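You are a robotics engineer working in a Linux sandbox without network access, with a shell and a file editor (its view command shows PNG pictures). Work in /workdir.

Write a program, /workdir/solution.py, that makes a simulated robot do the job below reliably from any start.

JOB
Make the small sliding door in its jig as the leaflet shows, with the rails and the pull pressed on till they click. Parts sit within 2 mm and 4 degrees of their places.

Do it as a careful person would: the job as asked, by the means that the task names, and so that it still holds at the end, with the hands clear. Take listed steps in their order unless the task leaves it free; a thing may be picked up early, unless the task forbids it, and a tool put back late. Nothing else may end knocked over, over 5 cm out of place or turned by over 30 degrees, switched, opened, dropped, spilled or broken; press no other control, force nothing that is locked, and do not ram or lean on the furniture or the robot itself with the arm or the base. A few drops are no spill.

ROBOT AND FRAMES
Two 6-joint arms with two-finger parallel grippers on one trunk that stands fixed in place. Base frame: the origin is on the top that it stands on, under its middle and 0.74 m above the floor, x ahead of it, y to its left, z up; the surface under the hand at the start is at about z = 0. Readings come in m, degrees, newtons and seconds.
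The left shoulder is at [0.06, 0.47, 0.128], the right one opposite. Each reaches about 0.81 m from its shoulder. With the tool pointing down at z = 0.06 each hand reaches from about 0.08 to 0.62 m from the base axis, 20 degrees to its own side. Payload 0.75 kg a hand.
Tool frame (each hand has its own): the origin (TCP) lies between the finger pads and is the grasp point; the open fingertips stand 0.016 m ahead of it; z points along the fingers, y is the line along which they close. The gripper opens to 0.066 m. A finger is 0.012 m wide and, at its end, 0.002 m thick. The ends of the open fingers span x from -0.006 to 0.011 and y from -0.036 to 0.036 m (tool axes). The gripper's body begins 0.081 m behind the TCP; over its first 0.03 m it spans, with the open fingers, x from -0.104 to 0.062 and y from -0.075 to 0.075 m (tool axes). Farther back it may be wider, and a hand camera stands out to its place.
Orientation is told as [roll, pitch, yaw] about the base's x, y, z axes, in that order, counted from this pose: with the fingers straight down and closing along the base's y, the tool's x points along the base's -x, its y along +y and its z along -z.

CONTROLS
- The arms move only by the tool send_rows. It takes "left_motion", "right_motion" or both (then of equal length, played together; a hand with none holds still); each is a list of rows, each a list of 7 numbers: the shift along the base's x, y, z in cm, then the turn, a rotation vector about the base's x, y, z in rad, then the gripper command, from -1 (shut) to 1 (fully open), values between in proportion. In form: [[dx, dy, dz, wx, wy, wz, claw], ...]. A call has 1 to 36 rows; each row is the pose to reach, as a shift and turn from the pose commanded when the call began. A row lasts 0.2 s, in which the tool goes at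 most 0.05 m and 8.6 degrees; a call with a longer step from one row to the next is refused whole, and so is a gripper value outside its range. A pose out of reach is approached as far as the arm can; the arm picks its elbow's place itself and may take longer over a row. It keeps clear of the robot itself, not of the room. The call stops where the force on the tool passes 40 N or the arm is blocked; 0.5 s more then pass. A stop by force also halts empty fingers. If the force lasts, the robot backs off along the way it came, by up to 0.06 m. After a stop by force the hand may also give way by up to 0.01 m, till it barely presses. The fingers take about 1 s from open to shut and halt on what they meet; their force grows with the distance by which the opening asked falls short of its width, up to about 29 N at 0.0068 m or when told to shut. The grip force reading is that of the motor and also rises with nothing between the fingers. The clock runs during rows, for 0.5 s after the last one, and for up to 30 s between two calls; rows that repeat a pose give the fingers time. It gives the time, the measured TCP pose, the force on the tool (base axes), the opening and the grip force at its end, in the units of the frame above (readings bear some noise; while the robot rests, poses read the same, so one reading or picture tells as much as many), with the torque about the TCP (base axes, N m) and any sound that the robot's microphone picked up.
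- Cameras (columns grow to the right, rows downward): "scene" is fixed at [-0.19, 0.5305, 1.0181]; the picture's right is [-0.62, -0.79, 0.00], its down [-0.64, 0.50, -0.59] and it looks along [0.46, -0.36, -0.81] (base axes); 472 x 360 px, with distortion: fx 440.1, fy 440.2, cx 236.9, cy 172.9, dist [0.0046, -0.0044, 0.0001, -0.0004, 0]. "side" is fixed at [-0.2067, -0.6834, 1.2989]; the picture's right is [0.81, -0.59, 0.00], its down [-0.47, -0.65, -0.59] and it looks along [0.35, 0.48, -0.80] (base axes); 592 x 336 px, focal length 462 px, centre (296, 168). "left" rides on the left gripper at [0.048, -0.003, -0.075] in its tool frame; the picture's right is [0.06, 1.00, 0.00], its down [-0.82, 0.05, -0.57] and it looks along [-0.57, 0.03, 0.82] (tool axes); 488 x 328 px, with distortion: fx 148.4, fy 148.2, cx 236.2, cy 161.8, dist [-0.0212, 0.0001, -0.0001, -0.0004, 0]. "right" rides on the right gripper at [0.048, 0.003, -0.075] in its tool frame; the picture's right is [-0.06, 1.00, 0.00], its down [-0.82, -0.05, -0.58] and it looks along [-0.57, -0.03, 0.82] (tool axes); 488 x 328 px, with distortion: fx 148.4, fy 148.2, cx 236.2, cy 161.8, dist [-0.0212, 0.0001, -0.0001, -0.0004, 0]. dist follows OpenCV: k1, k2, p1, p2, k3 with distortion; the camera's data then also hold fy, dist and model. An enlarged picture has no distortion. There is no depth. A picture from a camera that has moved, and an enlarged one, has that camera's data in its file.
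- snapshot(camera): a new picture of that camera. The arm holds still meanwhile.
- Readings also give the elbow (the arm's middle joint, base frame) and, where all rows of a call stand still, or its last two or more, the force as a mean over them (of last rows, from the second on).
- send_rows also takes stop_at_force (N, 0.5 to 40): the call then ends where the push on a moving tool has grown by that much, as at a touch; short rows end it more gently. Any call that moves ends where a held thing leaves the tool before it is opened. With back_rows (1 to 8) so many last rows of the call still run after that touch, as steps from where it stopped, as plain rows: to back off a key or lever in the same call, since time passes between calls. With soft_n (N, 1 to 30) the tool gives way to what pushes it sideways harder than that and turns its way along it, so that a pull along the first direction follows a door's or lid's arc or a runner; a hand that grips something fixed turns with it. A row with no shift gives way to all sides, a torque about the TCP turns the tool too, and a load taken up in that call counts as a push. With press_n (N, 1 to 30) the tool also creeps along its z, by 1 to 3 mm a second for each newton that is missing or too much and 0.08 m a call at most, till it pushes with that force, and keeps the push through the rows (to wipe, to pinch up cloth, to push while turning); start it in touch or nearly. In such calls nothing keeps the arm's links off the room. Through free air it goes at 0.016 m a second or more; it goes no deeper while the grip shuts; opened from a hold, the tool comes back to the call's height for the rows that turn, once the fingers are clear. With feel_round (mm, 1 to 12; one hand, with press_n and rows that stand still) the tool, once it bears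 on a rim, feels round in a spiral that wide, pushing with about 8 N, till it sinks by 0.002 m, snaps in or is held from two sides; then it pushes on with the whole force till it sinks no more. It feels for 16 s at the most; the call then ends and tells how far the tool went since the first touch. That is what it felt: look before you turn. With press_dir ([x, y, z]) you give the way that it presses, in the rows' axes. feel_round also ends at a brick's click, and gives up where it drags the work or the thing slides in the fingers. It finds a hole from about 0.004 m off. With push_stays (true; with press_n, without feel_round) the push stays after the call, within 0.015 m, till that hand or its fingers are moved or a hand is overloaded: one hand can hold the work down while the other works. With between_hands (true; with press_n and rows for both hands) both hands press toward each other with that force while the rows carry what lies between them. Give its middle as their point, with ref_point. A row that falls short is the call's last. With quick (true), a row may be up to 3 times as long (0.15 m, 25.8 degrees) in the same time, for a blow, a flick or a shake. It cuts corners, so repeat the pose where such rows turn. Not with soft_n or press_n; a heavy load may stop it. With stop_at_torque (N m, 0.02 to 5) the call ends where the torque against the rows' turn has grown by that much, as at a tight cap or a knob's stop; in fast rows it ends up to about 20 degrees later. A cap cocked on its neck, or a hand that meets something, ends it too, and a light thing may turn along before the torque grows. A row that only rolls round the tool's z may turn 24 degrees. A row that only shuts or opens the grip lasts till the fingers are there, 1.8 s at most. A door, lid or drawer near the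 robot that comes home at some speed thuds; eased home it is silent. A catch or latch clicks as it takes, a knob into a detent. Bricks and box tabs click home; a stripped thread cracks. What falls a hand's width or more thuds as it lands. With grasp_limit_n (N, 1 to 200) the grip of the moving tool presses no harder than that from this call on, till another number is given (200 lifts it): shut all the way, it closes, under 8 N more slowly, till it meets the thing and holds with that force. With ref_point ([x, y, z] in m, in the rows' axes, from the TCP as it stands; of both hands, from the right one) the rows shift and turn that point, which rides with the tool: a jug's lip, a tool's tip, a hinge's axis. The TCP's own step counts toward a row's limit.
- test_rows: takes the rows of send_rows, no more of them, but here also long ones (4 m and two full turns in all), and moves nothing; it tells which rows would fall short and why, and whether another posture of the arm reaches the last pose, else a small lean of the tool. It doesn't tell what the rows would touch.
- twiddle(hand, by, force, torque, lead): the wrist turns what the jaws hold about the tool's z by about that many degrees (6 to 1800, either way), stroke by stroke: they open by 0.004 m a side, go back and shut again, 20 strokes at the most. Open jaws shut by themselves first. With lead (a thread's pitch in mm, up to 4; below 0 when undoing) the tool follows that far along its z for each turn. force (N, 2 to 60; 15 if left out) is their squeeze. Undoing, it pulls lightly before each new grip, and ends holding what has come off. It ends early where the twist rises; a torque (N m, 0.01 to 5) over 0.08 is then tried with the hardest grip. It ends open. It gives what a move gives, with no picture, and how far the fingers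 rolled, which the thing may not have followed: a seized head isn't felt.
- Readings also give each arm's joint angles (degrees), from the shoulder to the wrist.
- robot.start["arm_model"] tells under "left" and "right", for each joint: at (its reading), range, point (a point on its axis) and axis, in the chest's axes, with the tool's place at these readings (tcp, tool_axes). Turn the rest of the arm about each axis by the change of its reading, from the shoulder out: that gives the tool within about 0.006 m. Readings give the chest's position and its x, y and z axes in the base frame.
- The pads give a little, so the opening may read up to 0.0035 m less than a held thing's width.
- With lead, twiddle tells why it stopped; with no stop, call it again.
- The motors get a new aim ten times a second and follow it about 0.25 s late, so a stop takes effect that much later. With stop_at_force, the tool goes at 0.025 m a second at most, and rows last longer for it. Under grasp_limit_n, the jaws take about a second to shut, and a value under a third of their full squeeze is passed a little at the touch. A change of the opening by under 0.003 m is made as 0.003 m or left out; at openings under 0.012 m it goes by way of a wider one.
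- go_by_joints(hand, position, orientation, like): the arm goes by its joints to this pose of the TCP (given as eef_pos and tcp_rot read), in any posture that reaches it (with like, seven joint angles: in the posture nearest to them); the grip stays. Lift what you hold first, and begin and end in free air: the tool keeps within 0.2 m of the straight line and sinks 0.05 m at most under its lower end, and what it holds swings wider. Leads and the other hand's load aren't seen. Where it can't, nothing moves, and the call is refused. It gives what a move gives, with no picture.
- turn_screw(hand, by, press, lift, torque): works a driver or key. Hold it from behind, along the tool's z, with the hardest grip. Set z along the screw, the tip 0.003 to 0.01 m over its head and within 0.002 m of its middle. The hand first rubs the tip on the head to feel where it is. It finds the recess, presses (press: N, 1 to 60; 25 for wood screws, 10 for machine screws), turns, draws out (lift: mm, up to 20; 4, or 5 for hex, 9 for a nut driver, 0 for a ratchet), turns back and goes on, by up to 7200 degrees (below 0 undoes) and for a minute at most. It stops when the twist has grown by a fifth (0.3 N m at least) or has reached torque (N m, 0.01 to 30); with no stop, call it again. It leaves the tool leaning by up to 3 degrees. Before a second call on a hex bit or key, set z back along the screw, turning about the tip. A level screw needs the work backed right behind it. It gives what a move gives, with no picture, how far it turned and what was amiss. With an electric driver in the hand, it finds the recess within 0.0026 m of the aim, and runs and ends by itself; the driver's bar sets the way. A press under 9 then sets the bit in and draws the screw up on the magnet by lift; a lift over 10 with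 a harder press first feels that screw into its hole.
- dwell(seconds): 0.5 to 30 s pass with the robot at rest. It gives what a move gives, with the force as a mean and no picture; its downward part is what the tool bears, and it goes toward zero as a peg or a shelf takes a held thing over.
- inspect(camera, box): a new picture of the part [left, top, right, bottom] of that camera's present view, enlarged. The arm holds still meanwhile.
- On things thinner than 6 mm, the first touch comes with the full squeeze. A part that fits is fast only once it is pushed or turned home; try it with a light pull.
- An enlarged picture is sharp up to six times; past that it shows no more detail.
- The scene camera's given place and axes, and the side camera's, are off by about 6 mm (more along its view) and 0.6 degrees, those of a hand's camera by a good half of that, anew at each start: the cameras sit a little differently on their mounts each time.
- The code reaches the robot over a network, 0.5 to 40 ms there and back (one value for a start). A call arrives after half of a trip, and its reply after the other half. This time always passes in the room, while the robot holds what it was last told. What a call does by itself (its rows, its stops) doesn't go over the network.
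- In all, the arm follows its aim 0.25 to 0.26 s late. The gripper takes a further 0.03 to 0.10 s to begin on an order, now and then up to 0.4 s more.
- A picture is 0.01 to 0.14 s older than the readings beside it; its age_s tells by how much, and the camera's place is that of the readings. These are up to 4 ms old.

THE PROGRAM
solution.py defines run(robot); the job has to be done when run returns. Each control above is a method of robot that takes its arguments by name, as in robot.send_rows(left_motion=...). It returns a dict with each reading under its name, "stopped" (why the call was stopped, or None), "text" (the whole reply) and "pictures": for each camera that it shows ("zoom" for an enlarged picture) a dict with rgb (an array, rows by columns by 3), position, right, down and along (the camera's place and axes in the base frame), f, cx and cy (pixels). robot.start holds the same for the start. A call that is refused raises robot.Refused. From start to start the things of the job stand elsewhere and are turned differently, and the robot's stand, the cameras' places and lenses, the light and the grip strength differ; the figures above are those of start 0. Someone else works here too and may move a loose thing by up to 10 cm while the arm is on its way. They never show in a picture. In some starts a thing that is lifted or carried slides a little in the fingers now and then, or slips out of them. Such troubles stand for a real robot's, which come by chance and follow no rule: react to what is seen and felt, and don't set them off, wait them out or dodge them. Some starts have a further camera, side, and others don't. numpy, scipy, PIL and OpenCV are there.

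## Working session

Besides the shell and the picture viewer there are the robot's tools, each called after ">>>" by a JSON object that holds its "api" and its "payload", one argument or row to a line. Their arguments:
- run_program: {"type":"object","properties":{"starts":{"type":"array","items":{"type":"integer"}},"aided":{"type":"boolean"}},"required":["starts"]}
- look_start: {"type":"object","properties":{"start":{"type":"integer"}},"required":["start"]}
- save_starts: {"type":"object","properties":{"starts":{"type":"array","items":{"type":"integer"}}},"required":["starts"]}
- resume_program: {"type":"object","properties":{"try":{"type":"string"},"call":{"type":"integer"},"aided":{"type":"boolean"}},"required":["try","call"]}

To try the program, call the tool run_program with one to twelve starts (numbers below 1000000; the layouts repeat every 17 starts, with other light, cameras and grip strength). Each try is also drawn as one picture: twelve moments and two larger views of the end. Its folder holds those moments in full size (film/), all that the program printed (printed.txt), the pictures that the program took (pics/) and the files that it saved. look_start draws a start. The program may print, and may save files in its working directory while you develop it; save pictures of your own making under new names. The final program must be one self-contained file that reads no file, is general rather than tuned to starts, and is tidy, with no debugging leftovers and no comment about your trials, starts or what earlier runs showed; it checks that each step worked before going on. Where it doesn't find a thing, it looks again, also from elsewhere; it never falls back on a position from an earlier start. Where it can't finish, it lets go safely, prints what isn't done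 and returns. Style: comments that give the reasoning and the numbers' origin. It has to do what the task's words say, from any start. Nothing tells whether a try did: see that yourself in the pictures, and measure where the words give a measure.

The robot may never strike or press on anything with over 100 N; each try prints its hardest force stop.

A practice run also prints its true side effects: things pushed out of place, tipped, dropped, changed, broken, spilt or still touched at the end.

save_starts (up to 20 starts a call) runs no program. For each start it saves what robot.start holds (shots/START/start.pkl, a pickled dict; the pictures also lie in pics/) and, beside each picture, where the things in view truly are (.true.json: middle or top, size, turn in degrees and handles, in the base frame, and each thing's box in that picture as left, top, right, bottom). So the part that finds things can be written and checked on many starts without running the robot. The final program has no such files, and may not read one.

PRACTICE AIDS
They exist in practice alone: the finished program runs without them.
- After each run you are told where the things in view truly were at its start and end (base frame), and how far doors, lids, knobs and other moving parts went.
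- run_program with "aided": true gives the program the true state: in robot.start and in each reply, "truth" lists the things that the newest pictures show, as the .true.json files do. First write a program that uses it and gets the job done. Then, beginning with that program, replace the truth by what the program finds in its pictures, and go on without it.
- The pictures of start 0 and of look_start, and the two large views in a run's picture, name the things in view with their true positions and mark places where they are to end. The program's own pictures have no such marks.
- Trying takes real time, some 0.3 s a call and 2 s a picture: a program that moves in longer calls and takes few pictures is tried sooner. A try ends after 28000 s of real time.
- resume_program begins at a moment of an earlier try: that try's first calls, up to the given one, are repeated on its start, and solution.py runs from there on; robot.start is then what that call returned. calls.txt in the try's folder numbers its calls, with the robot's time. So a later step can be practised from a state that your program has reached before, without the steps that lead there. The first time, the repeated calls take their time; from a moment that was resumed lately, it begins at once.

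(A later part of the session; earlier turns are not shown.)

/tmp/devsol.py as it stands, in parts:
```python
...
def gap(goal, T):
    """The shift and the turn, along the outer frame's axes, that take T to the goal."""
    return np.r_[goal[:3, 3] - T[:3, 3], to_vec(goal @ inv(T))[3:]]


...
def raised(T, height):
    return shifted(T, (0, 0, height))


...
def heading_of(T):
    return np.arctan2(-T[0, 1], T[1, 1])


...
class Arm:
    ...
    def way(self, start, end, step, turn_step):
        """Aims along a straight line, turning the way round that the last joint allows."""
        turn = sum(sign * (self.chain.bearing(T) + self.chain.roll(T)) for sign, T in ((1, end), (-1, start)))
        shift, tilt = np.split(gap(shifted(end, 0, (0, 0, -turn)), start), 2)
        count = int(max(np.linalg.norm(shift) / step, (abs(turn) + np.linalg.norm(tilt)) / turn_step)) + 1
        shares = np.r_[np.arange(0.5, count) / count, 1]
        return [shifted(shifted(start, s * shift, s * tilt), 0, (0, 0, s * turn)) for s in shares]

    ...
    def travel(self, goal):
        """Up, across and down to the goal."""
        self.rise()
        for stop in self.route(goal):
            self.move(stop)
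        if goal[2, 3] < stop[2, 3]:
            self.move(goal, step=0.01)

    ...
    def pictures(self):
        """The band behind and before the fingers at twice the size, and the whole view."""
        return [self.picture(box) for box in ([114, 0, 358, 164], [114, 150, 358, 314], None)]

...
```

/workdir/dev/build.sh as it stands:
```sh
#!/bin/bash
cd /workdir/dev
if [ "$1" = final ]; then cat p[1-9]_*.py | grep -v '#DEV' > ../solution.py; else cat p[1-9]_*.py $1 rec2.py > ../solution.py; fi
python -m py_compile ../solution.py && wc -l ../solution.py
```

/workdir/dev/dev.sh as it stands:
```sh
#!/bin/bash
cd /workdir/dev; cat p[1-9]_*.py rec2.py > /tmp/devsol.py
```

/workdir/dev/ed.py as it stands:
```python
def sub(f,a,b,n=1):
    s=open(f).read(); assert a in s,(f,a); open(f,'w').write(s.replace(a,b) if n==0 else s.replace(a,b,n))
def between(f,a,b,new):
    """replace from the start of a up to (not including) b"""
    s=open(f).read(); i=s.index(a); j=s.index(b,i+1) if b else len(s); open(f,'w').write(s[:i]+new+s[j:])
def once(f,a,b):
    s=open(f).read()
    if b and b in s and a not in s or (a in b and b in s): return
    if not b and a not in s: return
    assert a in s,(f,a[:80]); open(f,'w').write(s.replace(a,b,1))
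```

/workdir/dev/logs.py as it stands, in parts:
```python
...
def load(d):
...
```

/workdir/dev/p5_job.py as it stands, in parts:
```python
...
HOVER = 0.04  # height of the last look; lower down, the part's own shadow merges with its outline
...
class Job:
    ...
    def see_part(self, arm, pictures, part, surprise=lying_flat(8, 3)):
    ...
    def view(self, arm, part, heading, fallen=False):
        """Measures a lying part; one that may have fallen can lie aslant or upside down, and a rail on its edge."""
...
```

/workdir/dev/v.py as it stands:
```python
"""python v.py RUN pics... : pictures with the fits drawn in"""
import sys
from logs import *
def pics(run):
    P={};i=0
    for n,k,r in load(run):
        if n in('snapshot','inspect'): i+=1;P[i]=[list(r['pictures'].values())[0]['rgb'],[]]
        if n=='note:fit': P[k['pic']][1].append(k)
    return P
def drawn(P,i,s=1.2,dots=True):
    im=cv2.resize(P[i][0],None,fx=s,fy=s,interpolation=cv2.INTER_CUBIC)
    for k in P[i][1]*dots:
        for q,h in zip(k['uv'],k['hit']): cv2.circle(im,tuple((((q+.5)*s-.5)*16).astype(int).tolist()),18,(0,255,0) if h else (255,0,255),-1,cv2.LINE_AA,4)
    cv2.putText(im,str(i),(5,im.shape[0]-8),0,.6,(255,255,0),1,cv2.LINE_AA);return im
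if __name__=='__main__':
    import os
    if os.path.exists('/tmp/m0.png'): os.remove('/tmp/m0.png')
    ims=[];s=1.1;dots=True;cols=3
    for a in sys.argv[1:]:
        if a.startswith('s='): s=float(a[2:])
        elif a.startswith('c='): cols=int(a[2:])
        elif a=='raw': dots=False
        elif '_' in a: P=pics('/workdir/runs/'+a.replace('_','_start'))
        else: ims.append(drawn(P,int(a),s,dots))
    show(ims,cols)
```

```bash
cd /workdir; ./E 035 | tr '\n' ';'; echo; for s in 153 158; do echo == $s; grep -v 'TEXT text=stops so far' runs/035_start$s/log.txt | grep -B9 -A4 -E 'TEXT.*stopped.*force' | sed 's/ t[0-9]* / /' | cut -c1-190; done; echo; echo == 162; grep -v 'TEXT text=stops so far' runs/035_start162/log.txt | grep -B7 TROUBLE | cut -c1-170; echo == 153;  grep -v 'TEXT text=stops so far' runs/035_start153/log.txt | grep -B4 TROUBLE | cut -c1-170
```

```text
152 r0.6 b1.3 l0.9 s0.4 l0.3 s0.8 b0.5;153 r0.8 b0.8 l0.2 s0.0 l0.2 s0.0 b0.4;154 r0.8 b0.2 l0.2 s0.0 l0.2 s0.0 b0.4;155 r0.2 b0.8 l0.2 s0.0 l0.2 s0.0 b0.4;156 r0.2 b0.8 l0.2 s0.0 l0.2 s0.0 b0.4;157 r0.8 b0.5 l0.9 s0.8 l0.3 s0.4 b0.9;158 r0.2 b0.8 l0.2 s0.0 l0.2 s0.0 b0.4;159 r0.8 b1.1 l0.8 s0.2 l0.3 s0.2 b0.4;160 r0.2 b0.8 l0.2 s0.0 l0.2 s0.0 b0.4;161 r0.8 b0.2 l0.2 s0.0 l0.2 s0.0 b0.4;162 r0.6 b0.3 l0.8 s0.4 l0.5 s0.8 b0.6;163 r0.6 b0.1 l0.5 s0.8 l0.0 s0.2 b0.5;
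== 153
c450 p102 steer miss=[0.0 8.8 -0.1 0.1 0.2 0.1] push=2.187 lag=[0.4 -1.4 2.4 -0.2 0.1 -0.1]
c451 p102 steer miss=[0.4 4.6 0.2 0.2 0.2 0.1] push=0.04447 lag=[-0.0 -0.2 2.2 -0.2 0.1 -0.2]
c452 p102 steer miss=[-0.6 2.6 -0.1 0.3 0.2 0.1] push=0.833 lag=[0.6 -1.2 2.3 -0.4 -0.1 -0.3]
c453 p102 steer miss=[-0.5 0.1 -0.2 -0.0 0.1 -0.1] push=0.2214 lag=[0.9 -0.4 2.6 -0.2 0.0 -0.2]
c453 p102 steer miss=[-0.5 0.1 -16.2 -0.0 0.1 -0.1] push=0.2214 lag=[0.9 -0.4 2.6 -0.2 0.0 -0.2]
c454 p102 steer miss=[-0.4 0.5 -14.8 0.3 0.3 -0.1] push=2.081 lag=[1.0 -0.8 4.1 -0.5 -0.2 -0.1]
c455 p102 steer miss=[-0.4 -0.3 -12.5 0.4 0.2 -0.1] push=2.481 lag=[1.3 -0.5 4.8 -0.7 -0.2 -0.1]
c456 p102 steer miss=[-0.0 -0.4 -10.8 0.1 0.1 -0.2] push=7.657 lag=[1.2 -0.2 6.1 -0.6 -0.3 0.1]
c457 p102 steer miss=[-0.3 -0.1 -10.8 0.3 0.3 -0.0] push=26.41 lag=[1.5 -0.2 9.1 -0.8 -0.4 -0.0]
c458 p102 TEXT text=stopped in row 1 (left hand): the force on the tool passed its limit at 43 N (the readings are from after the stop); the commanded pose is now the measured one
c459 p102 TROUBLE why=the fingers can't get down beside the long rail T=long:102,253,6,68,0
c466 p103 fit what=door_at good=True share=0.9618/0.9618 d=[0.1 -0.9 -1.1 -0.1 0.1 -0.0] found={0:27/27 1:18/23 core:50/50 jig:56/57}
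c466 p103 fit what=jig_at good=True share=0.9825/0.9825 d=[-0.1 0.3 0.1 0.1 -0.1 0.0] found={jig:56/57}
c468 p104 fit what=door_at good=True share=0.9444/0.9444 d=[-0.3 0.1 0.0 -0.0 -0.0 0.1] found={0:31/31 1:10/19 core:53/53 jig:59/59}
== 158
c223 p62 sink left=14.93 at=[249.0 -0.6 18.9 -127.0 127.3 0.2] F=[-2.0 -4.2 3.1] push=2.457 k=False
c224 p62 sink left=14.93 at=[249.0 -0.6 18.9 -127.1 127.4 0.0] F=[-1.5 -0.5 6.0] push=5.494 k=False
c225 p62 sink left=14.84 at=[249.0 -0.6 18.8 -127.1 127.4 0.0] F=[-1.4 -4.7 5.5] push=4.853 k=False
c226 p62 sink left=14.84 at=[249.0 -0.5 18.8 -127.1 127.4 0.0] F=[-2.8 -4.9 9.1] push=8.024 k=False
c226 p62 drag went=[0.0 0.0 0.0] want=[-2.8 3.5 0.0] push=8.024
c227 p62 drag went=[-0.0 -0.0 0.0] want=[-2.8 3.5 0.0] push=8.106
c228 p62 drag went=[0.1 -0.0 0.0] want=[-2.8 3.5 0.0] push=6.423
c229 p62 drag went=[0.1 0.2 0.0] want=[-2.8 3.5 0.0] push=8.368
c230 p62 drag went=[0.0 1.9 -0.3] want=[-2.8 3.5 0.0] push=7.493
c231 p62 TEXT text=stopped in row 1 (right hand): the force on the tool passed its limit at 40 N (the readings are from after the stop); the commanded pose is now the measured one
c231 p62 drag went=[0.0 2.4 -0.6] want=[-2.8 3.5 0.0] push=1.87
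c232 p62 drag went=[0.0 2.4 -0.6] want=[-2.8 3.5 0.0] push=3.371
c241 p65 fit what=door_at good=True share=0.9938/0.9938 d=[-0.1 0.2 0.3 0.0 0.1 -0.0] found={core:164/166 hole:5/5 jig:154/154}
c241 p65 fit what=jig_at good=True share=1/1 d=[-0.0 0.0 -0.1 0.0 -0.0 0.0] found={jig:154/154}

== 162
c760 p156 t614 steer miss=[-0.2 0.2 -13.2 0.0 0.0 0.1] push=3.267 lag=[0.8 0.9 4.7 -0.3 -0.4 -0.2]
c761 p156 t615 steer miss=[0.2 0.6 -10.1 0.0 0.0 0.1] push=2.202 lag=[0.6 0.3 4.6 -0.3 -0.4 -0.2]
c762 p156 t616 steer miss=[0.0 0.4 -7.8 0.0 0.0 0.1] push=2.358 lag=[0.6 0.1 5.3 -0.3 -0.4 -0.3]
c763 p156 t616 steer miss=[-0.4 0.3 -4.1 0.0 -0.1 0.1] push=2.02 lag=[1.0 -0.1 4.7 -0.3 -0.3 -0.3]
c764 p156 t617 steer miss=[-0.8 0.3 -1.6 0.0 -0.1 0.1] push=1.818 lag=[1.7 -0.3 4.3 -0.3 -0.3 -0.3]
c765 p156 t618 steer miss=[0.9 0.4 -0.6 0.1 -0.2 0.1] push=2.539 lag=[0.6 -0.5 4.1 -0.4 -0.2 -0.4]
c766 p156 t618 steer miss=[0.3 -0.1 -0.4 0.0 -0.1 0.1] push=2.248 lag=[0.5 -0.3 4.2 -0.3 -0.2 -0.4]
c767 p156 t620 TROUBLE why=the fingers missed the pull T=brass:225,-424,7,77,0
== 153
c455 p102 t376 steer miss=[-0.4 -0.3 -12.5 0.4 0.2 -0.1] push=2.481 lag=[1.3 -0.5 4.8 -0.7 -0.2 -0.1]
c456 p102 t377 steer miss=[-0.0 -0.4 -10.8 0.1 0.1 -0.2] push=7.657 lag=[1.2 -0.2 6.1 -0.6 -0.3 0.1]
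c457 p102 t378 steer miss=[-0.3 -0.1 -10.8 0.3 0.3 -0.0] push=26.41 lag=[1.5 -0.2 9.1 -0.8 -0.4 -0.0]
c458 p102 t378 TEXT text=stopped in row 1 (left hand): the force on the tool passed its limit at 43 N (the readings are from after the stop); the commanded pose is now th
c459 p102 t379 TROUBLE why=the fingers can't get down beside the long rail T=long:102,253,6,68,0
```

```bash
cd /workdir/dev; python - <<'EOF' 2>&1 | cut -c1-330
from logs import *
for run,side,R in (('153','left',range(455,463)),('158','right',range(227,235))):
    L=[x for x in load('/workdir/runs/035_start'+run) if not x[0].startswith('note')]
    for i in R:
        n,k,r=L[i]
        if n=='send_rows' and side+'_motion' in k: print(i,(np.array(k[side+'_motion'][-1])*[10,10,10,57.3,57.3,57.3,1]).round(1).tolist(),r[side+'_eef_pos'],r[side+'_tcp_rot'],'F',r[side+'_wrist_force'],'M',r[side+'_moment'],r[side+'_joint angles'],r['stopped'] and 'STOP')
EOF
grep -Ev ' steer | sink | align |TEXT' ../runs/035_start153/log.txt | grep -B8 TROUBLE | cut -c1-220; OMP_NUM_THREADS=1 python v.py 035_153 97 99 100 101 102 s=0.8 c=3 2>&1 | cut -c1-200
```

```text
455 [-0.3, 0.3, -3.0, 0.1, 0.1, -0.0, 0.3] [0.1524, 0.319, 0.0304] [-0.6, 3.2, -119.1] F [0.6, 0.1, 3.2] M [0.14, 0.05, -0.02] [61.3, -18.2, 0.0, 150.5, -3.2, 50.0, -55.7] None
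456 [-0.3, -0.2, -3.0, 0.1, 0.1, -0.1, 0.3] [0.152, 0.3191, 0.0287] [-0.8, 3.4, -119.0] F [0.4, 2.0, 10.4] M [0.2, 0.32, 0.01] [61.4, -17.8, 0.0, 150.6, -3.2, 49.7, -55.6] None
457 [-0.0, -0.3, -3.0, 0.0, 0.1, -0.1, 0.3] [0.1523, 0.3188, 0.0287] [-0.6, 3.3, -119.2] F [-2.3, 10.1, 37.1] M [0.53, 0.91, -0.02] [61.4, -17.8, 0.0, 150.6, -3.3, 49.6, -55.6] None
458 [0.6, -1.1, 2.0, -0.6, -0.3, -0.0, 0.3] [0.152, 0.3187, 0.0286] [-0.7, 3.2, -119.5] F [0.1, -0.1, 3.9] M [-0.05, 0.08, -0.02] [61.4, -17.8, 0.0, 150.6, -3.2, 49.6, -56.0] STOP
459 [0.5, -1.0, 2.0, -0.6, -0.3, -0.0, 0.3] [0.1519, 0.3187, 0.0287] [-0.7, 3.2, -119.2] F [-0.8, -0.9, 0.4] M [0.05, 0.09, 0.04] [61.4, -17.8, 0.0, 150.6, -3.2, 49.6, -55.7] None
460 [0.0, 0.0, 0.0, 0.0, 0.0, 0.0, 0.7] [0.1522, 0.3186, 0.0288] [-0.6, 3.2, -119.1] F [-0.1, -0.7, -0.3] M [0.12, 0.09, 0.03] [61.4, -17.9, 0.0, 150.6, -3.2, 49.6, -55.7] None
461 [0.8, 1.4, 46.1, 0.7, -0.1, 0.9, 0.7] [0.1525, 0.3212, 0.0725] [-1.1, 4.0, -118.4] F [0.0, -0.1, -2.7] M [-0.19, -0.09, 0.02] [61.3, -24.9, 0.0, 145.6, -3.2, 62.4, -55.5] None
462 [0.0, 0.0, 0.0, 0.0, 0.0, 0.0, 1.0] [0.1527, 0.3207, 0.0735] [-1.1, 4.1, -118.3] F [0.6, -0.2, -2.4] M [-0.16, -0.07, -0.03] [61.4, -24.9, 0.0, 145.4, -3.2, 62.6, -55.4] None
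227 [-0.9, 1.2, 0.3, 0.0, 0.0, 0.0, -1.0] [0.2473, 0.0087, 0.0364] [-0.2, -2.1, 90.1] F [-1.4, -3.9, 8.9] M [-0.02, 0.03, 0.0] [68.4, 36.0, 0.0, 73.4, 0.6, 68.6, -22.0] None
228 [-0.9, 1.2, 0.3, 0.0, 0.0, 0.0, -1.0] [0.2474, 0.0087, 0.0364] [-0.1, -2.0, 90.1] F [-3.3, -6.6, 7.6] M [0.06, -0.02, -0.04] [68.4, 36.0, 0.0, 73.3, 0.6, 68.7, -22.0] None
229 [-0.9, 1.2, -0.5, 0.0, 0.0, 0.0, -1.0] [0.2474, 0.0089, 0.0364] [-0.1, -1.8, 90.1] F [-2.6, -9.4, 10.2] M [-0.04, 0.04, 0.03] [68.4, 36.2, 0.0, 73.1, 0.6, 69.0, -21.9] None
230 [-0.9, 1.2, 0.4, 0.0, 0.0, 0.0, -1.0] [0.2473, 0.0106, 0.0361] [-0.1, -1.9, 90.0] F [-2.0, -6.9, 8.9] M [-0.06, 0.04, 0.05] [68.5, 36.4, 0.0, 72.7, 0.6, 69.1, -21.7] None
231 [-0.9, 1.2, -0.0, 0.0, 0.0, 0.0, -1.0] [0.2473, 0.0111, 0.0358] [-0.1, -1.8, 89.9] F [0.9, 2.0, 1.8] M [-0.15, 0.07, -0.01] [68.5, 36.6, 0.0, 72.4, 0.6, 69.2, -21.7] STOP
232 [-0.9, 1.2, -1.5, 0.0, 0.0, 0.0, -1.0] [0.2473, 0.0111, 0.0358] [-0.1, -1.8, 89.9] F [1.0, 1.2, 3.5] M [-0.21, 0.02, -0.01] [68.5, 36.6, 0.0, 72.4, 0.6, 69.2, -21.7] None
233 [-0.9, 1.2, -1.5, 0.0, 0.0, 0.0, -1.0] [0.2474, 0.0113, 0.0358] [-0.2, -1.9, 89.9] F [-0.3, -0.9, 1.9] M [-0.19, 0.06, 0.03] [68.5, 36.6, 0.0, 72.4, 0.6, 69.2, -21.6] None
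234 [0.9, 2.4, 15.1, 1.5, -0.6, -0.0, -1.0] [0.2475, 0.0115, 0.0361] [-0.2, -1.9, 89.8] F [1.8, 3.3, -2.5] M [-0.13, 0.0, 0.05] [68.5, 36.6, 0.0, 72.4, 0.5, 69.2, -21.5] None
c421 p93 t353 settle off=[-0.5 -0.9 0.5 -0.6 -0.9 0.1 -0.5 -0.7 0.3 -0.6 -0.7 -0.1]
c421 p93 t353 DONE kind=red strip T=blue:254,20,16,-90,0
c421 p93 t353 seen kind=long rail at=[92.7 135.0 180.0 69.0]/[60.2 435.0 417.0 81.0]/[48.7 270.0 -624.0 0.0]/[47.1 228.0 -303.0 102.0]/[41.3 384.0 -330.0 90.0]
c425 p96 t357 fit what=where good=True share=0.9917/0.9917 d=[-4.9 5.1 0.6 0.0 0.1 -1.5] found={end:9/10 side:110/110}
c426 p96 t357 test n=2 room=0.005 reply=every row is in reach
c426 p96 t357 plan kind=long rail cost=0.08579 arm=left at=[128.7 177.4 0.0 -0.0 0.0 67.5] grip=[92.3 -0.0 18.5 0.0 0.0 180.0] goal=[0.0 -61.8 0.0] direct=True
c430 p99 t358 fit what=where good=True share=0.9918/0.9918 d=[-0.0 0.1 0.1 -0.0 -0.0 -0.0] found={end:9/10 side:112/112}
c435 p102 t361 fit what=where good=False share=0/1 d=[39.7 33.5 -1.2 0.2 -0.1 -0.8] found={end:3/3 side:136/136}
c459 p102 t379 TROUBLE why=the fingers can't get down beside the long rail T=long:102,253,6,68,0
```

View /tmp/m0.png

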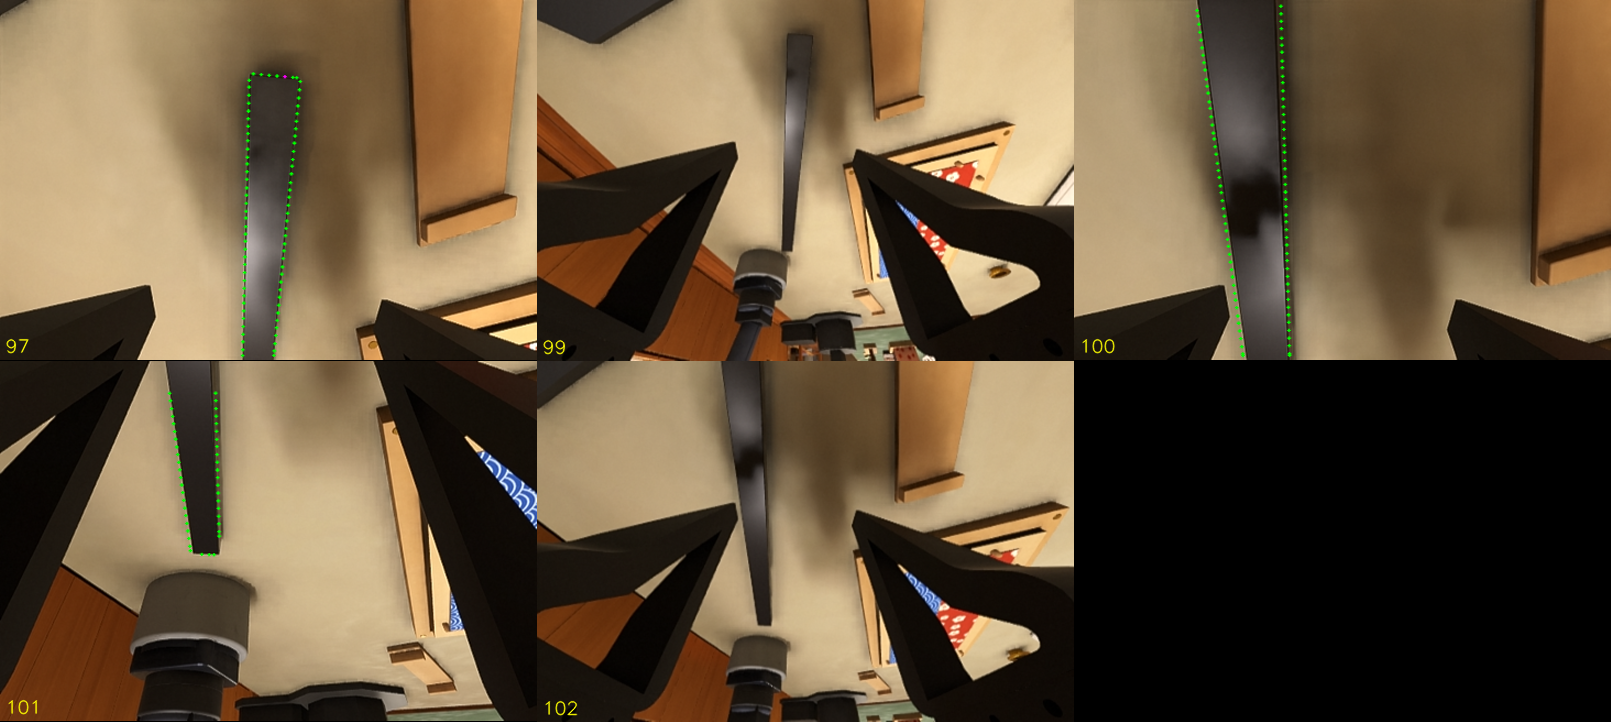

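```bash
cd /workdir/dev; python - <<'EOF'
from ed import *
once('p5_job.py','''        kind = part.kind
        self.view(arm, part, heading_of(part.pose @ grip))
        arm.travel(raised(part.pose @ grip, HOVER))
        if not self.see_part(arm, arm.pictures(), part):
''','''        kind, planned = part.kind, part.pose
        self.view(arm, part, heading_of(part.pose @ grip))
        arm.travel(raised(part.pose @ grip, HOVER))
        # Two looks at a resting part agree within a centimetre. One that is farther off may still be on its way.
        if not self.see_part(arm, arm.pictures(), part) or np.linalg.norm(gap(part.pose, planned)[:2]) > 0.015:
''')
EOF
mkdir -p old/v13; cp p[1-5]_*.py old/v13/; bash build.sh; bash dev.sh; grep -v '#DEV' p[1-5]_*.py -h | awk 'length>120'; grep -n 'planned' p5_job.py
```

```text
1920 ../solution.py
362:        kind, planned = part.kind, part.pose
366:        if not self.see_part(arm, arm.pictures(), part) or np.linalg.norm(gap(part.pose, planned)[:2]) > 0.015:
```

>>> {"api": "run_program", "payload": {
  "starts": [164,165,166,167,168,169,170,171,172,173,174,175],
  "aided": true
}}

```text
start 164: the program ran to its end; ended at 752 s after 888 calls; force stops 0; side effects: none; picture: runs/036_start164/film.png
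truly, at the start (base frame, m): red blossom strip middle [0.109, 0.189, 0.018], turned -96.0 degrees; blue wave strip middle [0.222, -0.366, 0.018], turned -91.0 degrees; long black rail middle [0.282, 0.307, 0.006], turned -91.0 degrees; short black rail middle [0.34, -0.395, 0.006], turned -81.0 degrees; long black rail middle [0.414, 0.223, 0.006], turned -98.0 degrees; short black rail middle [0.062, -0.203, 0.006], turned -161.0 degrees; brass pull middle [0.502, -0.273, 0.007], turned 37.0 degrees; sliding door core middle [0.281, -0.03, 0.015], turned -90.0 degrees; door leaflet middle [0.62, 0.001, 0.133], turned -90.0 degrees; strip rest middle [0.222, -0.366, 0.008], turned -89.0 degrees
truly, at the end (base frame, m): red blossom strip middle [0.308, -0.029, 0.016], turned -90.0 degrees; blue wave strip middle [0.251, -0.03, 0.016], turned -90.0 degrees; long black rail middle [0.342, -0.029, 0.024], turned -90.0 degrees; short black rail middle [0.281, -0.169, 0.024], turned -90.0 degrees; long black rail middle [0.218, -0.03, 0.024], turned -90.0 degrees; short black rail middle [0.28, 0.111, 0.024], turned -90.0 degrees; brass pull middle [0.28, 0.066, 0.015], turned -101.0 degrees; strip rest middle [0.222, -0.366, 0.008], turned -89.0 degrees; strip rest middle [0.109, 0.189, 0.008], turned -98.0 degrees
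The door is assembled.

start 165: the program ran to its end; ended at 966 s after 1088 calls; force stops 0; side effects: none; picture: runs/036_start165/film.png
truly, at the start (base frame, m): red blossom strip middle [0.225, 0.326, 0.018], turned -88.0 degrees; blue wave strip middle [0.266, -0.359, 0.018], turned -95.0 degrees; long black rail middle [0.303, 0.35, 0.006], turned -85.0 degrees; short black rail middle [0.104, -0.028, 0.006], turned -175.0 degrees; long black rail middle [0.093, 0.246, 0.006], turned -113.0 degrees; short black rail middle [0.419, -0.428, 0.006], turned -27.0 degrees; brass pull middle [0.058, -0.286, 0.007], turned 7.0 degrees
truly, at the end (base frame, m): red blossom strip middle [0.309, -0.029, 0.016], turned -90.0 degrees; blue wave strip middle [0.251, -0.029, 0.016], turned -90.0 degrees; long black rail middle [0.218, -0.029, 0.024], turned -90.0 degrees; short black rail middle [0.28, 0.111, 0.024], turned -90.0 degrees; long black rail middle [0.342, -0.029, 0.024], turned -90.0 degrees; short black rail middle [0.28, -0.169, 0.024], turned 90.0 degrees; brass pull middle [0.28, 0.066, 0.015], turned -7.0 degrees; strip rest middle [0.266, -0.359, 0.008], turned -94.0 degrees; strip rest middle [0.225, 0.326, 0.008], turned -90.0 degrees
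Setback: the long rail isn't where it was expected.
The door is assembled.

start 166: the program ran to its end; ended at 1103 s after 1179 calls; force stops 0; side effects: none; picture: runs/036_start166/film.png
truly, at the start (base frame, m): red blossom strip middle [0.14, 0.276, 0.018], turned -117.0 degrees; blue wave strip middle [0.255, -0.367, 0.018], turned -90.0 degrees; long black rail middle [0.312, 0.318, 0.006], turned 99.0 degrees; short black rail middle [0.378, -0.259, 0.006], turned -9.0 degrees; long black rail middle [0.428, 0.224, 0.006], turned 72.0 degrees; short black rail middle [0.448, -0.359, 0.006], turned -88.0 degrees; brass pull middle [0.011, -0.332, 0.007], turned -16.0 degrees; sliding door core middle [0.281, -0.03, 0.015], turned -90.0 degrees; door leaflet middle [0.61, 0.02, 0.133], turned -89.0 degrees; strip rest middle [0.14, 0.276, 0.008], turned -118.0 degrees; strip rest middle [0.255, -0.367, 0.008], turned -89.0 degrees
truly, at the end (base frame, m): red blossom strip middle [0.309, -0.028, 0.016], turned -90.0 degrees; blue wave strip middle [0.252, -0.029, 0.016], turned -90.0 degrees; long black rail middle [0.343, -0.029, 0.024], turned 90.0 degrees; short black rail middle [0.281, 0.111, 0.024], turned 90.0 degrees; long black rail middle [0.219, -0.029, 0.024], turned -90.0 degrees; short black rail middle [0.281, -0.169, 0.024], turned -90.0 degrees; brass pull middle [0.281, 0.066, 0.015], turned -101.0 degrees; strip rest middle [0.255, -0.367, 0.008], turned -89.0 degrees; strip rest middle [0.14, 0.276, 0.008], turned -118.0 degrees
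Setback: the long rail slipped out of the fingers.
Setback: the long rail slipped out of the fingers.
Setback: the long rail isn't in the fingers as it should be.
The door is assembled.

start 167: the program ran to its end; ended at 1019 s after 900 calls; force stops 0; side effects: none; picture: runs/036_start167/film.png
truly, at the start (base frame, m): red blossom strip middle [0.254, 0.45, 0.018], turned -81.0 degrees; blue wave strip middle [0.238, -0.254, 0.018], turned -88.0 degrees; long black rail middle [0.417, 0.303, 0.006], turned -89.0 degrees; short black rail middle [0.371, -0.171, 0.006], turned -123.0 degrees; long black rail middle [0.353, 0.491, 0.006], turned -96.0 degrees; short black rail middle [0.085, -0.028, 0.006], turned -14.0 degrees; brass pull middle [0.397, -0.28, 0.007], turned 89.0 degrees; door leaflet middle [0.55, 0.134, 0.133], turned -91.0 degrees
truly, at the end (base frame, m): red blossom strip middle [0.259, 0.07, 0.016], turned -90.0 degrees; blue wave strip middle [0.202, 0.071, 0.016], turned -90.0 degrees; long black rail middle [0.293, 0.071, 0.024], turned -90.0 degrees; short black rail middle [0.231, -0.069, 0.024], turned -90.0 degrees; long black rail middle [0.169, 0.071, 0.024], turned 90.0 degrees; short black rail middle [0.198, 0.013, 0.024], turned 4.0 degrees; brass pull middle [0.397, -0.28, 0.007], turned 89.0 degrees; strip rest middle [0.254, 0.45, 0.008], turned -83.0 degrees; strip rest middle [0.238, -0.254, 0.008], turned -87.0 degrees; door leaflet middle [0.55, 0.134, 0.133], turned -91.0 degrees
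Setback: the short rail slipped out of the fingers.
Setback: no short rail was found within reach.
Setback: no short rail was found within reach.
Setback: no short rail was found within reach.
Setback: no short rail was found within reach.
Setback: no short rail was found within reach.
Setback: no short rail was found within reach.
Setback: no short rail was found within reach.
Not done: short rail, pull.

start 168: the program ran to its end; ended at 944 s after 1100 calls; force stops 0; side effects: none; picture: runs/036_start168/film.png
truly, at the start (base frame, m): red blossom strip middle [0.224, 0.388, 0.018], turned -88.0 degrees; blue wave strip middle [0.227, -0.26, 0.018], turned -117.0 degrees; long black rail middle [0.413, 0.414, 0.006], turned 87.0 degrees; short black rail middle [0.429, -0.103, 0.006], turned -1.0 degrees; long black rail middle [0.326, 0.403, 0.006], turned -94.0 degrees; short black rail middle [0.112, -0.034, 0.006], turned 90.0 degrees; brass pull middle [0.427, -0.358, 0.007], turned -89.0 degrees; strip rest middle [0.224, 0.388, 0.008], turned -89.0 degrees; strip rest middle [0.227, -0.26, 0.008], turned -115.0 degrees
truly, at the end (base frame, m): red blossom strip middle [0.309, 0.07, 0.016], turned -90.0 degrees; blue wave strip middle [0.252, 0.069, 0.016], turned -90.0 degrees; long black rail middle [0.219, 0.069, 0.024], turned 90.0 degrees; short black rail middle [0.281, -0.071, 0.024], turned 90.0 degrees; long black rail middle [0.343, 0.07, 0.024], turned -90.0 degrees; short black rail middle [0.28, 0.209, 0.024], turned 90.0 degrees; brass pull middle [0.28, 0.164, 0.015], turned -63.0 degrees; strip rest middle [0.224, 0.388, 0.008], turned -89.0 degrees; strip rest middle [0.227, -0.26, 0.008], turned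 -115.0 degrees
The door is assembled.

start 169: the program ran to its end; ended at 1158 s after 1240 calls; force stops 0; side effects: none; picture: runs/036_start169/film.png
truly, at the start (base frame, m): red blossom strip middle [0.226, 0.449, 0.018], turned -82.0 degrees; blue wave strip middle [0.225, -0.248, 0.018], turned -88.0 degrees; long black rail middle [0.057, 0.204, 0.006], turned 135.0 degrees; short black rail middle [0.427, 0.01, 0.006], turned -45.0 degrees; long black rail middle [0.363, 0.45, 0.006], turned 74.0 degrees; short black rail middle [0.371, -0.195, 0.006], turned 119.0 degrees; brass pull middle [0.083, -0.198, 0.007], turned -10.0 degrees
truly, at the end (base frame, m): red blossom strip middle [0.31, 0.07, 0.016], turned -90.0 degrees; blue wave strip middle [0.253, 0.07, 0.016], turned -90.0 degrees; long black rail middle [0.344, 0.07, 0.024], turned 90.0 degrees; short black rail middle [0.282, 0.21, 0.024], turned 90.0 degrees; long black rail middle [0.22, 0.07, 0.024], turned 90.0 degrees; short black rail middle [0.282, -0.07, 0.024], turned 90.0 degrees; brass pull middle [0.282, 0.165, 0.015], turned -50.0 degrees; strip rest middle [0.226, 0.449, 0.008], turned -84.0 degrees; strip rest middle [0.225, -0.248, 0.008], turned -86.0 degrees
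Setback: the red strip slipped out of the fingers.
Setback: the red strip slipped out of the fingers.
Setback: the long rail has moved.
Setback: the long rail slipped out of the fingers.
The door is assembled.

start 170: the program ran to its end; ended at 856 s after 1015 calls; force stops 0; side effects: none; picture: runs/036_start170/film.png
truly, at the start (base frame, m): red blossom strip middle [0.253, 0.328, 0.018], turned -88.0 degrees; blue wave strip middle [0.198, -0.308, 0.018], turned -79.0 degrees; long black rail middle [0.123, 0.178, 0.006], turned 68.0 degrees; short black rail middle [0.384, -0.308, 0.006], turned -180.0 degrees; long black rail middle [0.433, 0.416, 0.006], turned 82.0 degrees; short black rail middle [0.377, -0.455, 0.006], turned 107.0 degrees; brass pull middle [0.49, -0.205, 0.007], turned -133.0 degrees; sliding door core middle [0.281, 0.02, 0.015], turned -90.0 degrees; door leaflet middle [0.581, 0.084, 0.133], turned -91.0 degrees; strip rest middle [0.198, -0.308, 0.008], turned -78.0 degrees
truly, at the end (base frame, m): red blossom strip middle [0.308, 0.02, 0.016], turned -90.0 degrees; blue wave strip middle [0.251, 0.02, 0.016], turned -90.0 degrees; long black rail middle [0.342, 0.02, 0.024], turned 90.0 degrees; short black rail middle [0.28, -0.12, 0.024], turned -90.0 degrees; long black rail middle [0.218, 0.02, 0.024], turned 90.0 degrees; short black rail middle [0.28, 0.16, 0.024], turned -90.0 degrees; brass pull middle [0.28, 0.115, 0.015], turned -90.0 degrees; strip rest middle [0.253, 0.328, 0.008], turned -90.0 degrees; strip rest middle [0.198, -0.308, 0.008], turned -78.0 degrees
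The door is assembled.

start 171: the program ran to its end; ended at 834 s after 921 calls; force stops 0; side effects: none; picture: runs/036_start171/film.png
truly, at the start (base frame, m): red blossom strip middle [0.114, 0.226, 0.018], turned -88.0 degrees; blue wave strip middle [0.291, -0.388, 0.018], turned -78.0 degrees; long black rail middle [0.264, 0.304, 0.006], turned -86.0 degrees; short black rail middle [0.039, -0.248, 0.006], turned 104.0 degrees; long black rail middle [0.348, 0.336, 0.006], turned 91.0 degrees; short black rail middle [0.169, -0.264, 0.006], turned 89.0 degrees; brass pull middle [0.071, -0.337, 0.007], turned 95.0 degrees; sliding door core middle [0.231, -0.08, 0.015], turned -90.0 degrees; door leaflet middle [0.535, -0.062, 0.133], turned -83.0 degrees; strip rest middle [0.114, 0.226, 0.008], turned -89.0 degrees
truly, at the end (base frame, m): red blossom strip middle [0.261, -0.079, 0.016], turned -90.0 degrees; blue wave strip middle [0.203, -0.079, 0.016], turned -90.0 degrees; long black rail middle [0.294, -0.079, 0.024], turned -90.0 degrees; short black rail middle [0.232, -0.219, 0.024], turned 90.0 degrees; long black rail middle [0.17, -0.079, 0.024], turned 90.0 degrees; short black rail middle [0.232, 0.061, 0.024], turned 90.0 degrees; brass pull middle [0.232, 0.016, 0.015], turned 60.0 degrees; strip rest middle [0.291, -0.388, 0.008], turned -76.0 degrees; strip rest middle [0.114, 0.226, 0.008], turned -89.0 degrees
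The door is assembled.

start 172: the program ran to its end; ended at 914 s after 982 calls; force stops 0; side effects: none; picture: runs/036_start172/film.png
truly, at the start (base frame, m): red blossom strip middle [0.259, 0.303, 0.018], turned -101.0 degrees; blue wave strip middle [0.255, -0.351, 0.018], turned -101.0 degrees; long black rail middle [0.453, 0.151, 0.006], turned 88.0 degrees; short black rail middle [0.443, -0.205, 0.006], turned -88.0 degrees; long black rail middle [0.348, 0.321, 0.006], turned -87.0 degrees; short black rail middle [0.092, -0.316, 0.006], turned -124.0 degrees; brass pull middle [0.509, -0.358, 0.007], turned 72.0 degrees; sliding door core middle [0.281, -0.03, 0.015], turned -90.0 degrees; door leaflet middle [0.609, 0.09, 0.133], turned -91.0 degrees
truly, at the end (base frame, m): red blossom strip middle [0.309, -0.03, 0.016], turned -90.0 degrees; blue wave strip middle [0.252, -0.03, 0.016], turned -90.0 degrees; long black rail middle [0.218, -0.03, 0.024], turned 90.0 degrees; short black rail middle [0.28, -0.17, 0.024], turned -90.0 degrees; long black rail middle [0.342, -0.03, 0.024], turned -90.0 degrees; short black rail middle [0.28, 0.11, 0.024], turned -90.0 degrees; brass pull middle [0.28, 0.065, 0.015], turned 121.0 degrees; strip rest middle [0.255, -0.351, 0.008], turned -100.0 degrees; strip rest middle [0.259, 0.303, 0.008], turned -102.0 degrees
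Setback: the blue strip slipped out of the fingers.
Setback: the short rail slipped out of the fingers.
The door is assembled.

start 173: the program ran to its end; ended at 706 s after 777 calls; force stops 0; side effects: none; picture: runs/036_start173/film.png
truly, at the start (base frame, m): red blossom strip middle [0.098, 0.188, 0.018], turned -108.0 degrees; blue wave strip middle [0.228, -0.374, 0.018], turned -74.0 degrees; long black rail middle [0.442, 0.304, 0.006], turned 93.0 degrees; short black rail middle [0.431, -0.005, 0.006], turned 21.0 degrees; long black rail middle [0.288, 0.341, 0.006], turned 115.0 degrees; short black rail middle [0.389, -0.361, 0.006], turned -166.0 degrees; brass pull middle [0.362, -0.484, 0.007], turned 69.0 degrees; sliding door core middle [0.281, -0.03, 0.015], turned -90.0 degrees; door leaflet middle [0.59, 0.013, 0.133], turned -91.0 degrees; strip rest middle [0.098, 0.188, 0.008], turned -109.0 degrees; strip rest middle [0.228, -0.374, 0.008], turned -72.0 degrees
truly, at the end (base frame, m): red blossom strip middle [0.309, -0.031, 0.016], turned -90.0 degrees; blue wave strip middle [0.251, -0.031, 0.016], turned -90.0 degrees; long black rail middle [0.218, -0.031, 0.024], turned 90.0 degrees; short black rail middle [0.28, 0.109, 0.024], turned 90.0 degrees; long black rail middle [0.342, -0.031, 0.024], turned 90.0 degrees; short black rail middle [0.28, -0.171, 0.024], turned -90.0 degrees; brass pull middle [0.28, 0.064, 0.015], turned 57.0 degrees; strip rest middle [0.228, -0.374, 0.008], turned -72.0 degrees; strip rest middle [0.098, 0.187, 0.008], turned -109.0 degrees
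The door is assembled.

start 174: the program ran to its end; ended at 888 s after 1026 calls; force stops 0; side effects: none; picture: runs/036_start174/film.png
truly, at the start (base frame, m): red blossom strip middle [0.245, 0.454, 0.018], turned -91.0 degrees; blue wave strip middle [0.177, -0.295, 0.018], turned -71.0 degrees; long black rail middle [0.35, 0.445, 0.006], turned -74.0 degrees; short black rail middle [0.317, -0.205, 0.006], turned -166.0 degrees; long black rail middle [0.131, 0.106, 0.006], turned 83.0 degrees; short black rail middle [0.419, -0.235, 0.006], turned 36.0 degrees; brass pull middle [0.355, -0.384, 0.007], turned 107.0 degrees; strip rest middle [0.245, 0.454, 0.008], turned -92.0 degrees; strip rest middle [0.177, -0.295, 0.008], turned -70.0 degrees
truly, at the end (base frame, m): red blossom strip middle [0.308, 0.071, 0.016], turned -90.0 degrees; blue wave strip middle [0.251, 0.071, 0.016], turned -90.0 degrees; long black rail middle [0.342, 0.071, 0.024], turned -90.0 degrees; short black rail middle [0.28, 0.211, 0.024], turned -90.0 degrees; long black rail middle [0.218, 0.071, 0.024], turned 90.0 degrees; short black rail middle [0.28, -0.069, 0.024], turned 90.0 degrees; brass pull middle [0.28, 0.166, 0.015], turned 159.0 degrees; strip rest middle [0.245, 0.454, 0.008], turned -92.0 degrees; strip rest middle [0.177, -0.295, 0.008], turned -70.0 degrees
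The door is assembled.

start 175: the program ran to its end; ended at 1396 s after 1423 calls; force stops 0; side effects: none; picture: runs/036_start175/film.png
truly, at the start (base frame, m): red blossom strip middle [0.084, 0.168, 0.018], turned -90.0 degrees; blue wave strip middle [0.215, -0.417, 0.018], turned -89.0 degrees; long black rail middle [0.181, 0.288, 0.006], turned -105.0 degrees; short black rail middle [0.341, -0.399, 0.006], turned 145.0 degrees; long black rail middle [0.389, 0.249, 0.006], turned -101.0 degrees; short black rail middle [0.087, -0.201, 0.006], turned -44.0 degrees; brass pull middle [0.437, -0.449, 0.007], turned 81.0 degrees; sliding door core middle [0.281, -0.08, 0.015], turned -90.0 degrees; door leaflet middle [0.553, -0.165, 0.133], turned -86.0 degrees; strip rest middle [0.084, 0.168, 0.008], turned -92.0 degrees
truly, at the end (base frame, m): red blossom strip middle [0.309, -0.081, 0.016], turned -90.0 degrees; blue wave strip middle [0.251, -0.081, 0.016], turned -90.0 degrees; long black rail middle [0.342, -0.081, 0.024], turned -90.0 degrees; short black rail middle [0.28, 0.059, 0.024], turned -90.0 degrees; long black rail middle [0.218, -0.081, 0.024], turned 90.0 degrees; short black rail middle [0.28, -0.221, 0.024], turned -90.0 degrees; brass pull middle [0.28, 0.014, 0.015], turned 172.0 degrees; strip rest middle [0.215, -0.417, 0.008], turned -88.0 degrees; door leaflet middle [0.553, -0.165, 0.133], turned -86.0 degrees
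Setback: the long rail isn't where it was expected.
Setback: the long rail isn't where it was expected.
Setback: the long rail slipped out of the fingers.
Setback: the long rail isn't where it was expected.
Setback: the long rail slipped out of the fingers.
Setback: the long rail has moved.
The door is assembled.
```

```bash
cd /workdir; ./E 036 | tr '\n' ';'; echo; grep -Ev ' steer | sink | align |TEXT|what=door_at|what=jig_at' runs/036_start167/log.txt | awk '/TROUBLE/{p=1} p' | head -40 | sed 's/ t[0-9]* / /' | cut -c1-200; ls runs/036_start167/*.npy
```

```text
164 r0.5 b1.3 l0.3 s0.8 l0.9 s0.4 b0.5;165 r0.8 b0.8 l0.2 s0.0 l0.2 s0.0 b0.4;166 r1.0 b0.8 l0.2 s0.0 l0.2 s0.0 b0.4;167 r49.2 b50.1 l50.2 s50.2 l50.2 s133.8 b433.3;168 r0.8 b0.6 l0.3 s0.4 l0.9 s0.8 b0.9;169 r0.2 b0.8 l0.2 s0.0 l0.2 s0.0 b0.4;170 r0.2 b0.8 l0.2 s0.0 l0.2 s0.0 b0.4;171 r0.8 b0.8 l0.2 s0.0 l0.2 s0.0 b0.4;172 r0.8 b0.2 l0.2 s0.0 l0.2 s0.0 b0.4;173 r0.8 b0.8 l0.2 s0.0 l0.2 s0.0 b0.4;174 r0.2 b0.8 l0.2 s0.0 l0.2 s0.0 b0.4;175 r0.8 b0.8 l0.2 s0.0 l0.2 s0.0 b0.4;
c604 p129 TROUBLE why=the short rail slipped out of the fingers T=short:198,13,24,4,0
c631 p141 present of=b+0.83/r+0.81/l+1.00/l+0.91/s+0.95/s-0.13/p-0.00
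c631 p141 leaflet at=[450.0 138.0 0.0 0.0 0.0 -1.3] door=[232.2 72.7 0.0 0.0 0.0 90.6]
c631 p141 seen kind=short rail at=[98.1 201.0 15.0 95.3]/[25.7 285.0 -588.0 63.5]
c639 p147 onedge lying=0.5327 standing=0.514
c639 p147 fit what=where good=True share=0.7059/0.7059 d=[2.8 29.8 0.0 -0.0 0.0 -5.8] found={end:0/15 side:72/87}
c639 p147 lies kind=short rail at=[-56.9 61.5 18.0 -0.0 0.0 -1.0] T=short:198,13,24,4,0
c650 p153 onedge lying=0 standing=0.04724
c650 p153 fit what=where good=False share=0/0 d=[-39.5 10.8 0.6 -0.0 0.1 25.9] found={end:0/18 side:0/114}
c650 p153 lies kind=short rail at=[-661.2 -45.8 0.0 0.0 0.0 -27.1] T=short:198,13,24,4,0
c650 p153 TROUBLE why=no short rail was found within reach T=short:198,13,24,4,0
c678 p165 present of=b+0.86/r+0.79/l+1.00/l+0.92/s+0.99/s-0.11/p-0.00
c678 p165 leaflet at=[450.0 141.0 0.0 0.0 0.0 -1.3] door=[232.4 72.6 0.0 0.0 0.0 90.7]
c678 p165 seen kind=short rail at=[98.7 201.0 12.0 95.3]/[30.0 -12.0 594.0 15.9]/[28.8 -12.0 609.0 0.0]
c686 p171 onedge lying=0.4423 standing=0.5728
c686 p171 fit what=where good=True share=0.6364/0.6364 d=[2.9 29.4 0.0 -0.0 0.0 -6.3] found={end:1/15 side:62/84}
c686 p171 lies kind=short rail at=[-59.8 61.5 18.0 -0.0 0.0 -1.5] T=short:198,13,24,4,0
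c696 p177 onedge lying=0 standing=0
c696 p177 fit what=where good=False share=0/0 d=[0.0 -0.0 0.0 0.0 0.0 0.0] found={end:0/4 side:0/88}
c696 p177 lies kind=short rail at=[524.1 238.6 0.0 0.0 0.0 -74.8] T=short:198,13,24,4,0
c696 p177 TROUBLE why=no short rail was found within reach T=short:198,13,24,4,0
c725 p189 present of=b+0.86/r+0.80/l+1.00/l+0.93/s+0.97/s-0.12/p-0.00
c725 p189 leaflet at=[450.0 138.0 0.0 0.0 0.0 -1.3] door=[232.8 72.5 0.0 0.0 0.0 90.7]
c725 p189 seen kind=short rail at=[96.5 201.0 15.0 90.0]
c733 p195 onedge lying=0.4811 standing=0.5408
c733 p195 fit what=where good=True share=0.7383/0.7383 d=[-0.2 29.1 0.0 -0.0 -0.0 0.4] found={end:0/15 side:79/92}
c733 p195 lies kind=short rail at=[-57.1 61.4 18.0 -0.0 -0.0 -0.2] T=short:198,13,24,4,0
c733 p195 TROUBLE why=no short rail was found within reach T=short:198,13,24,4,0
c733 p195 relax F=[-2.5 6.1 -1.0] push=-0.8722 at=[253.5 23.8 117.5]
c762 p207 present of=b+0.86/r+0.80/l+1.00/l+0.92/s+0.97/s-0.10/p-0.00
c762 p207 leaflet at=[450.0 141.0 0.0 0.0 0.0 -1.3] door=[233.0 72.6 0.0 0.0 0.0 90.6]
c762 p207 seen kind=short rail at=[98.3 201.0 15.0 90.0]
c770 p213 onedge lying=0.6476 standing=0.5534
c770 p213 fit what=where good=True share=0.7075/0.7075 d=[-0.1 29.0 0.0 -0.0 0.0 0.2] found={end:0/16 side:75/90}
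c770 p213 lies kind=short rail at=[-57.0 61.5 18.0 -0.0 0.0 -0.4] T=short:198,13,24,4,0
c770 p213 TROUBLE why=no short rail was found within reach T=short:198,13,24,4,0
c770 p213 relax F=[-2.8 6.1 -1.5] push=-1.36 at=[252.9 23.5 118.4]
c799 p225 present of=b+0.84/r+0.80/l+1.00/l+0.92/s+0.96/s-0.12/p-0.00
c799 p225 leaflet at=[453.0 141.0 0.0 0.0 0.0 -1.3] door=[233.3 72.7 0.0 0.0 0.0 90.6]
c799 p225 seen kind=short rail at=[98.6 201.0 15.0 90.0]
runs/036_start167/map30.npy
runs/036_start167/map631.npy
runs/036_start167/map678.npy
runs/036_start167/map725.npy
runs/036_start167/map762.npy
runs/036_start167/map799.npy
runs/036_start167/map836.npy
runs/036_start167/map888.npy
```

View /workdir/runs/036_start167/film.png

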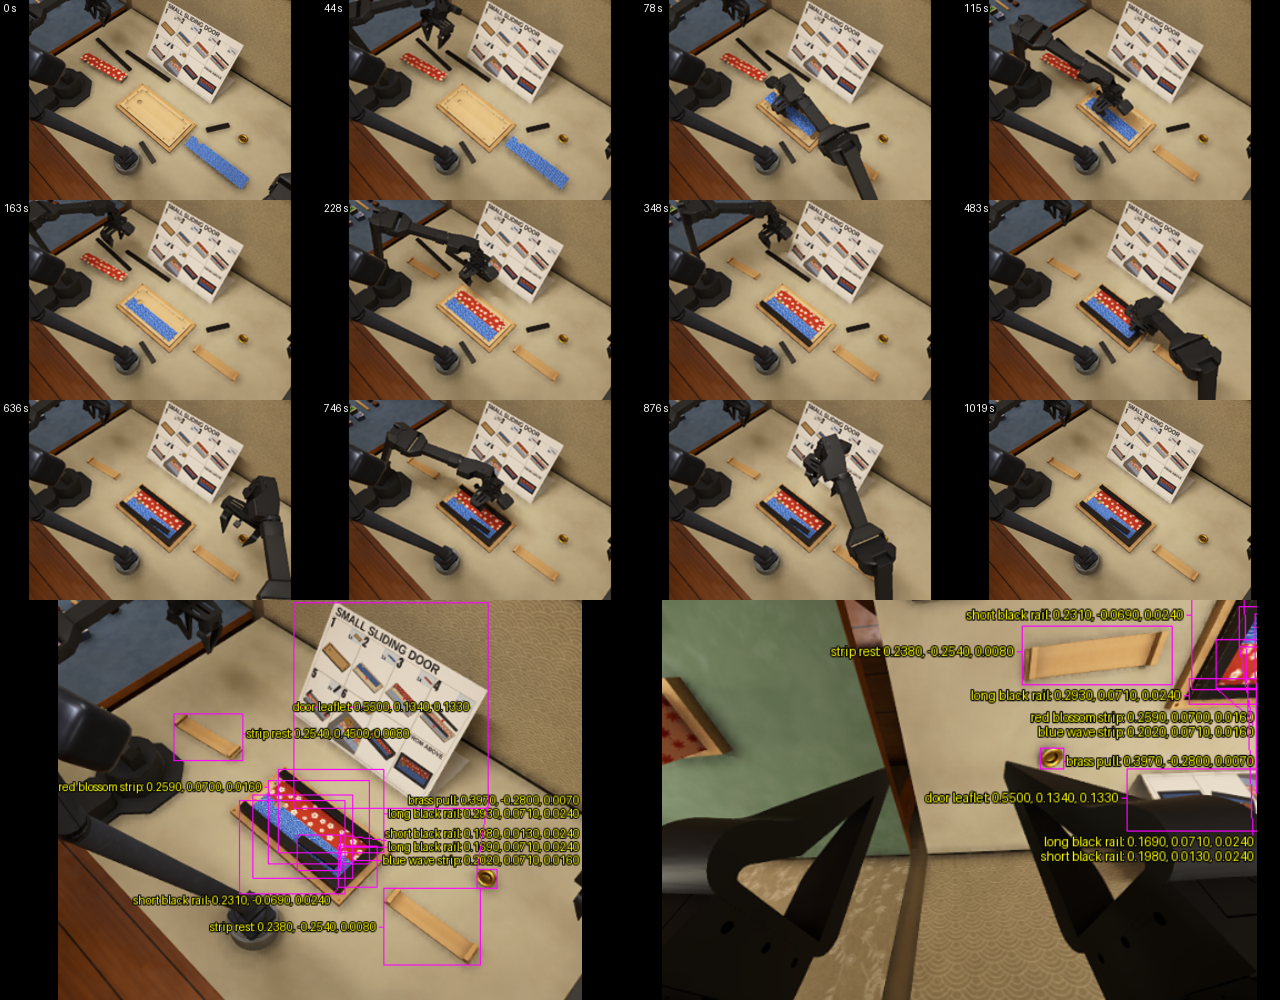

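```bash
cd /workdir/dev; OMP_NUM_THREADS=1 python v.py 036_167 142 143 144 145 146 147 s=1.0 c=3 2>&1 | cut -c1-200
```

```text
(no output)
```

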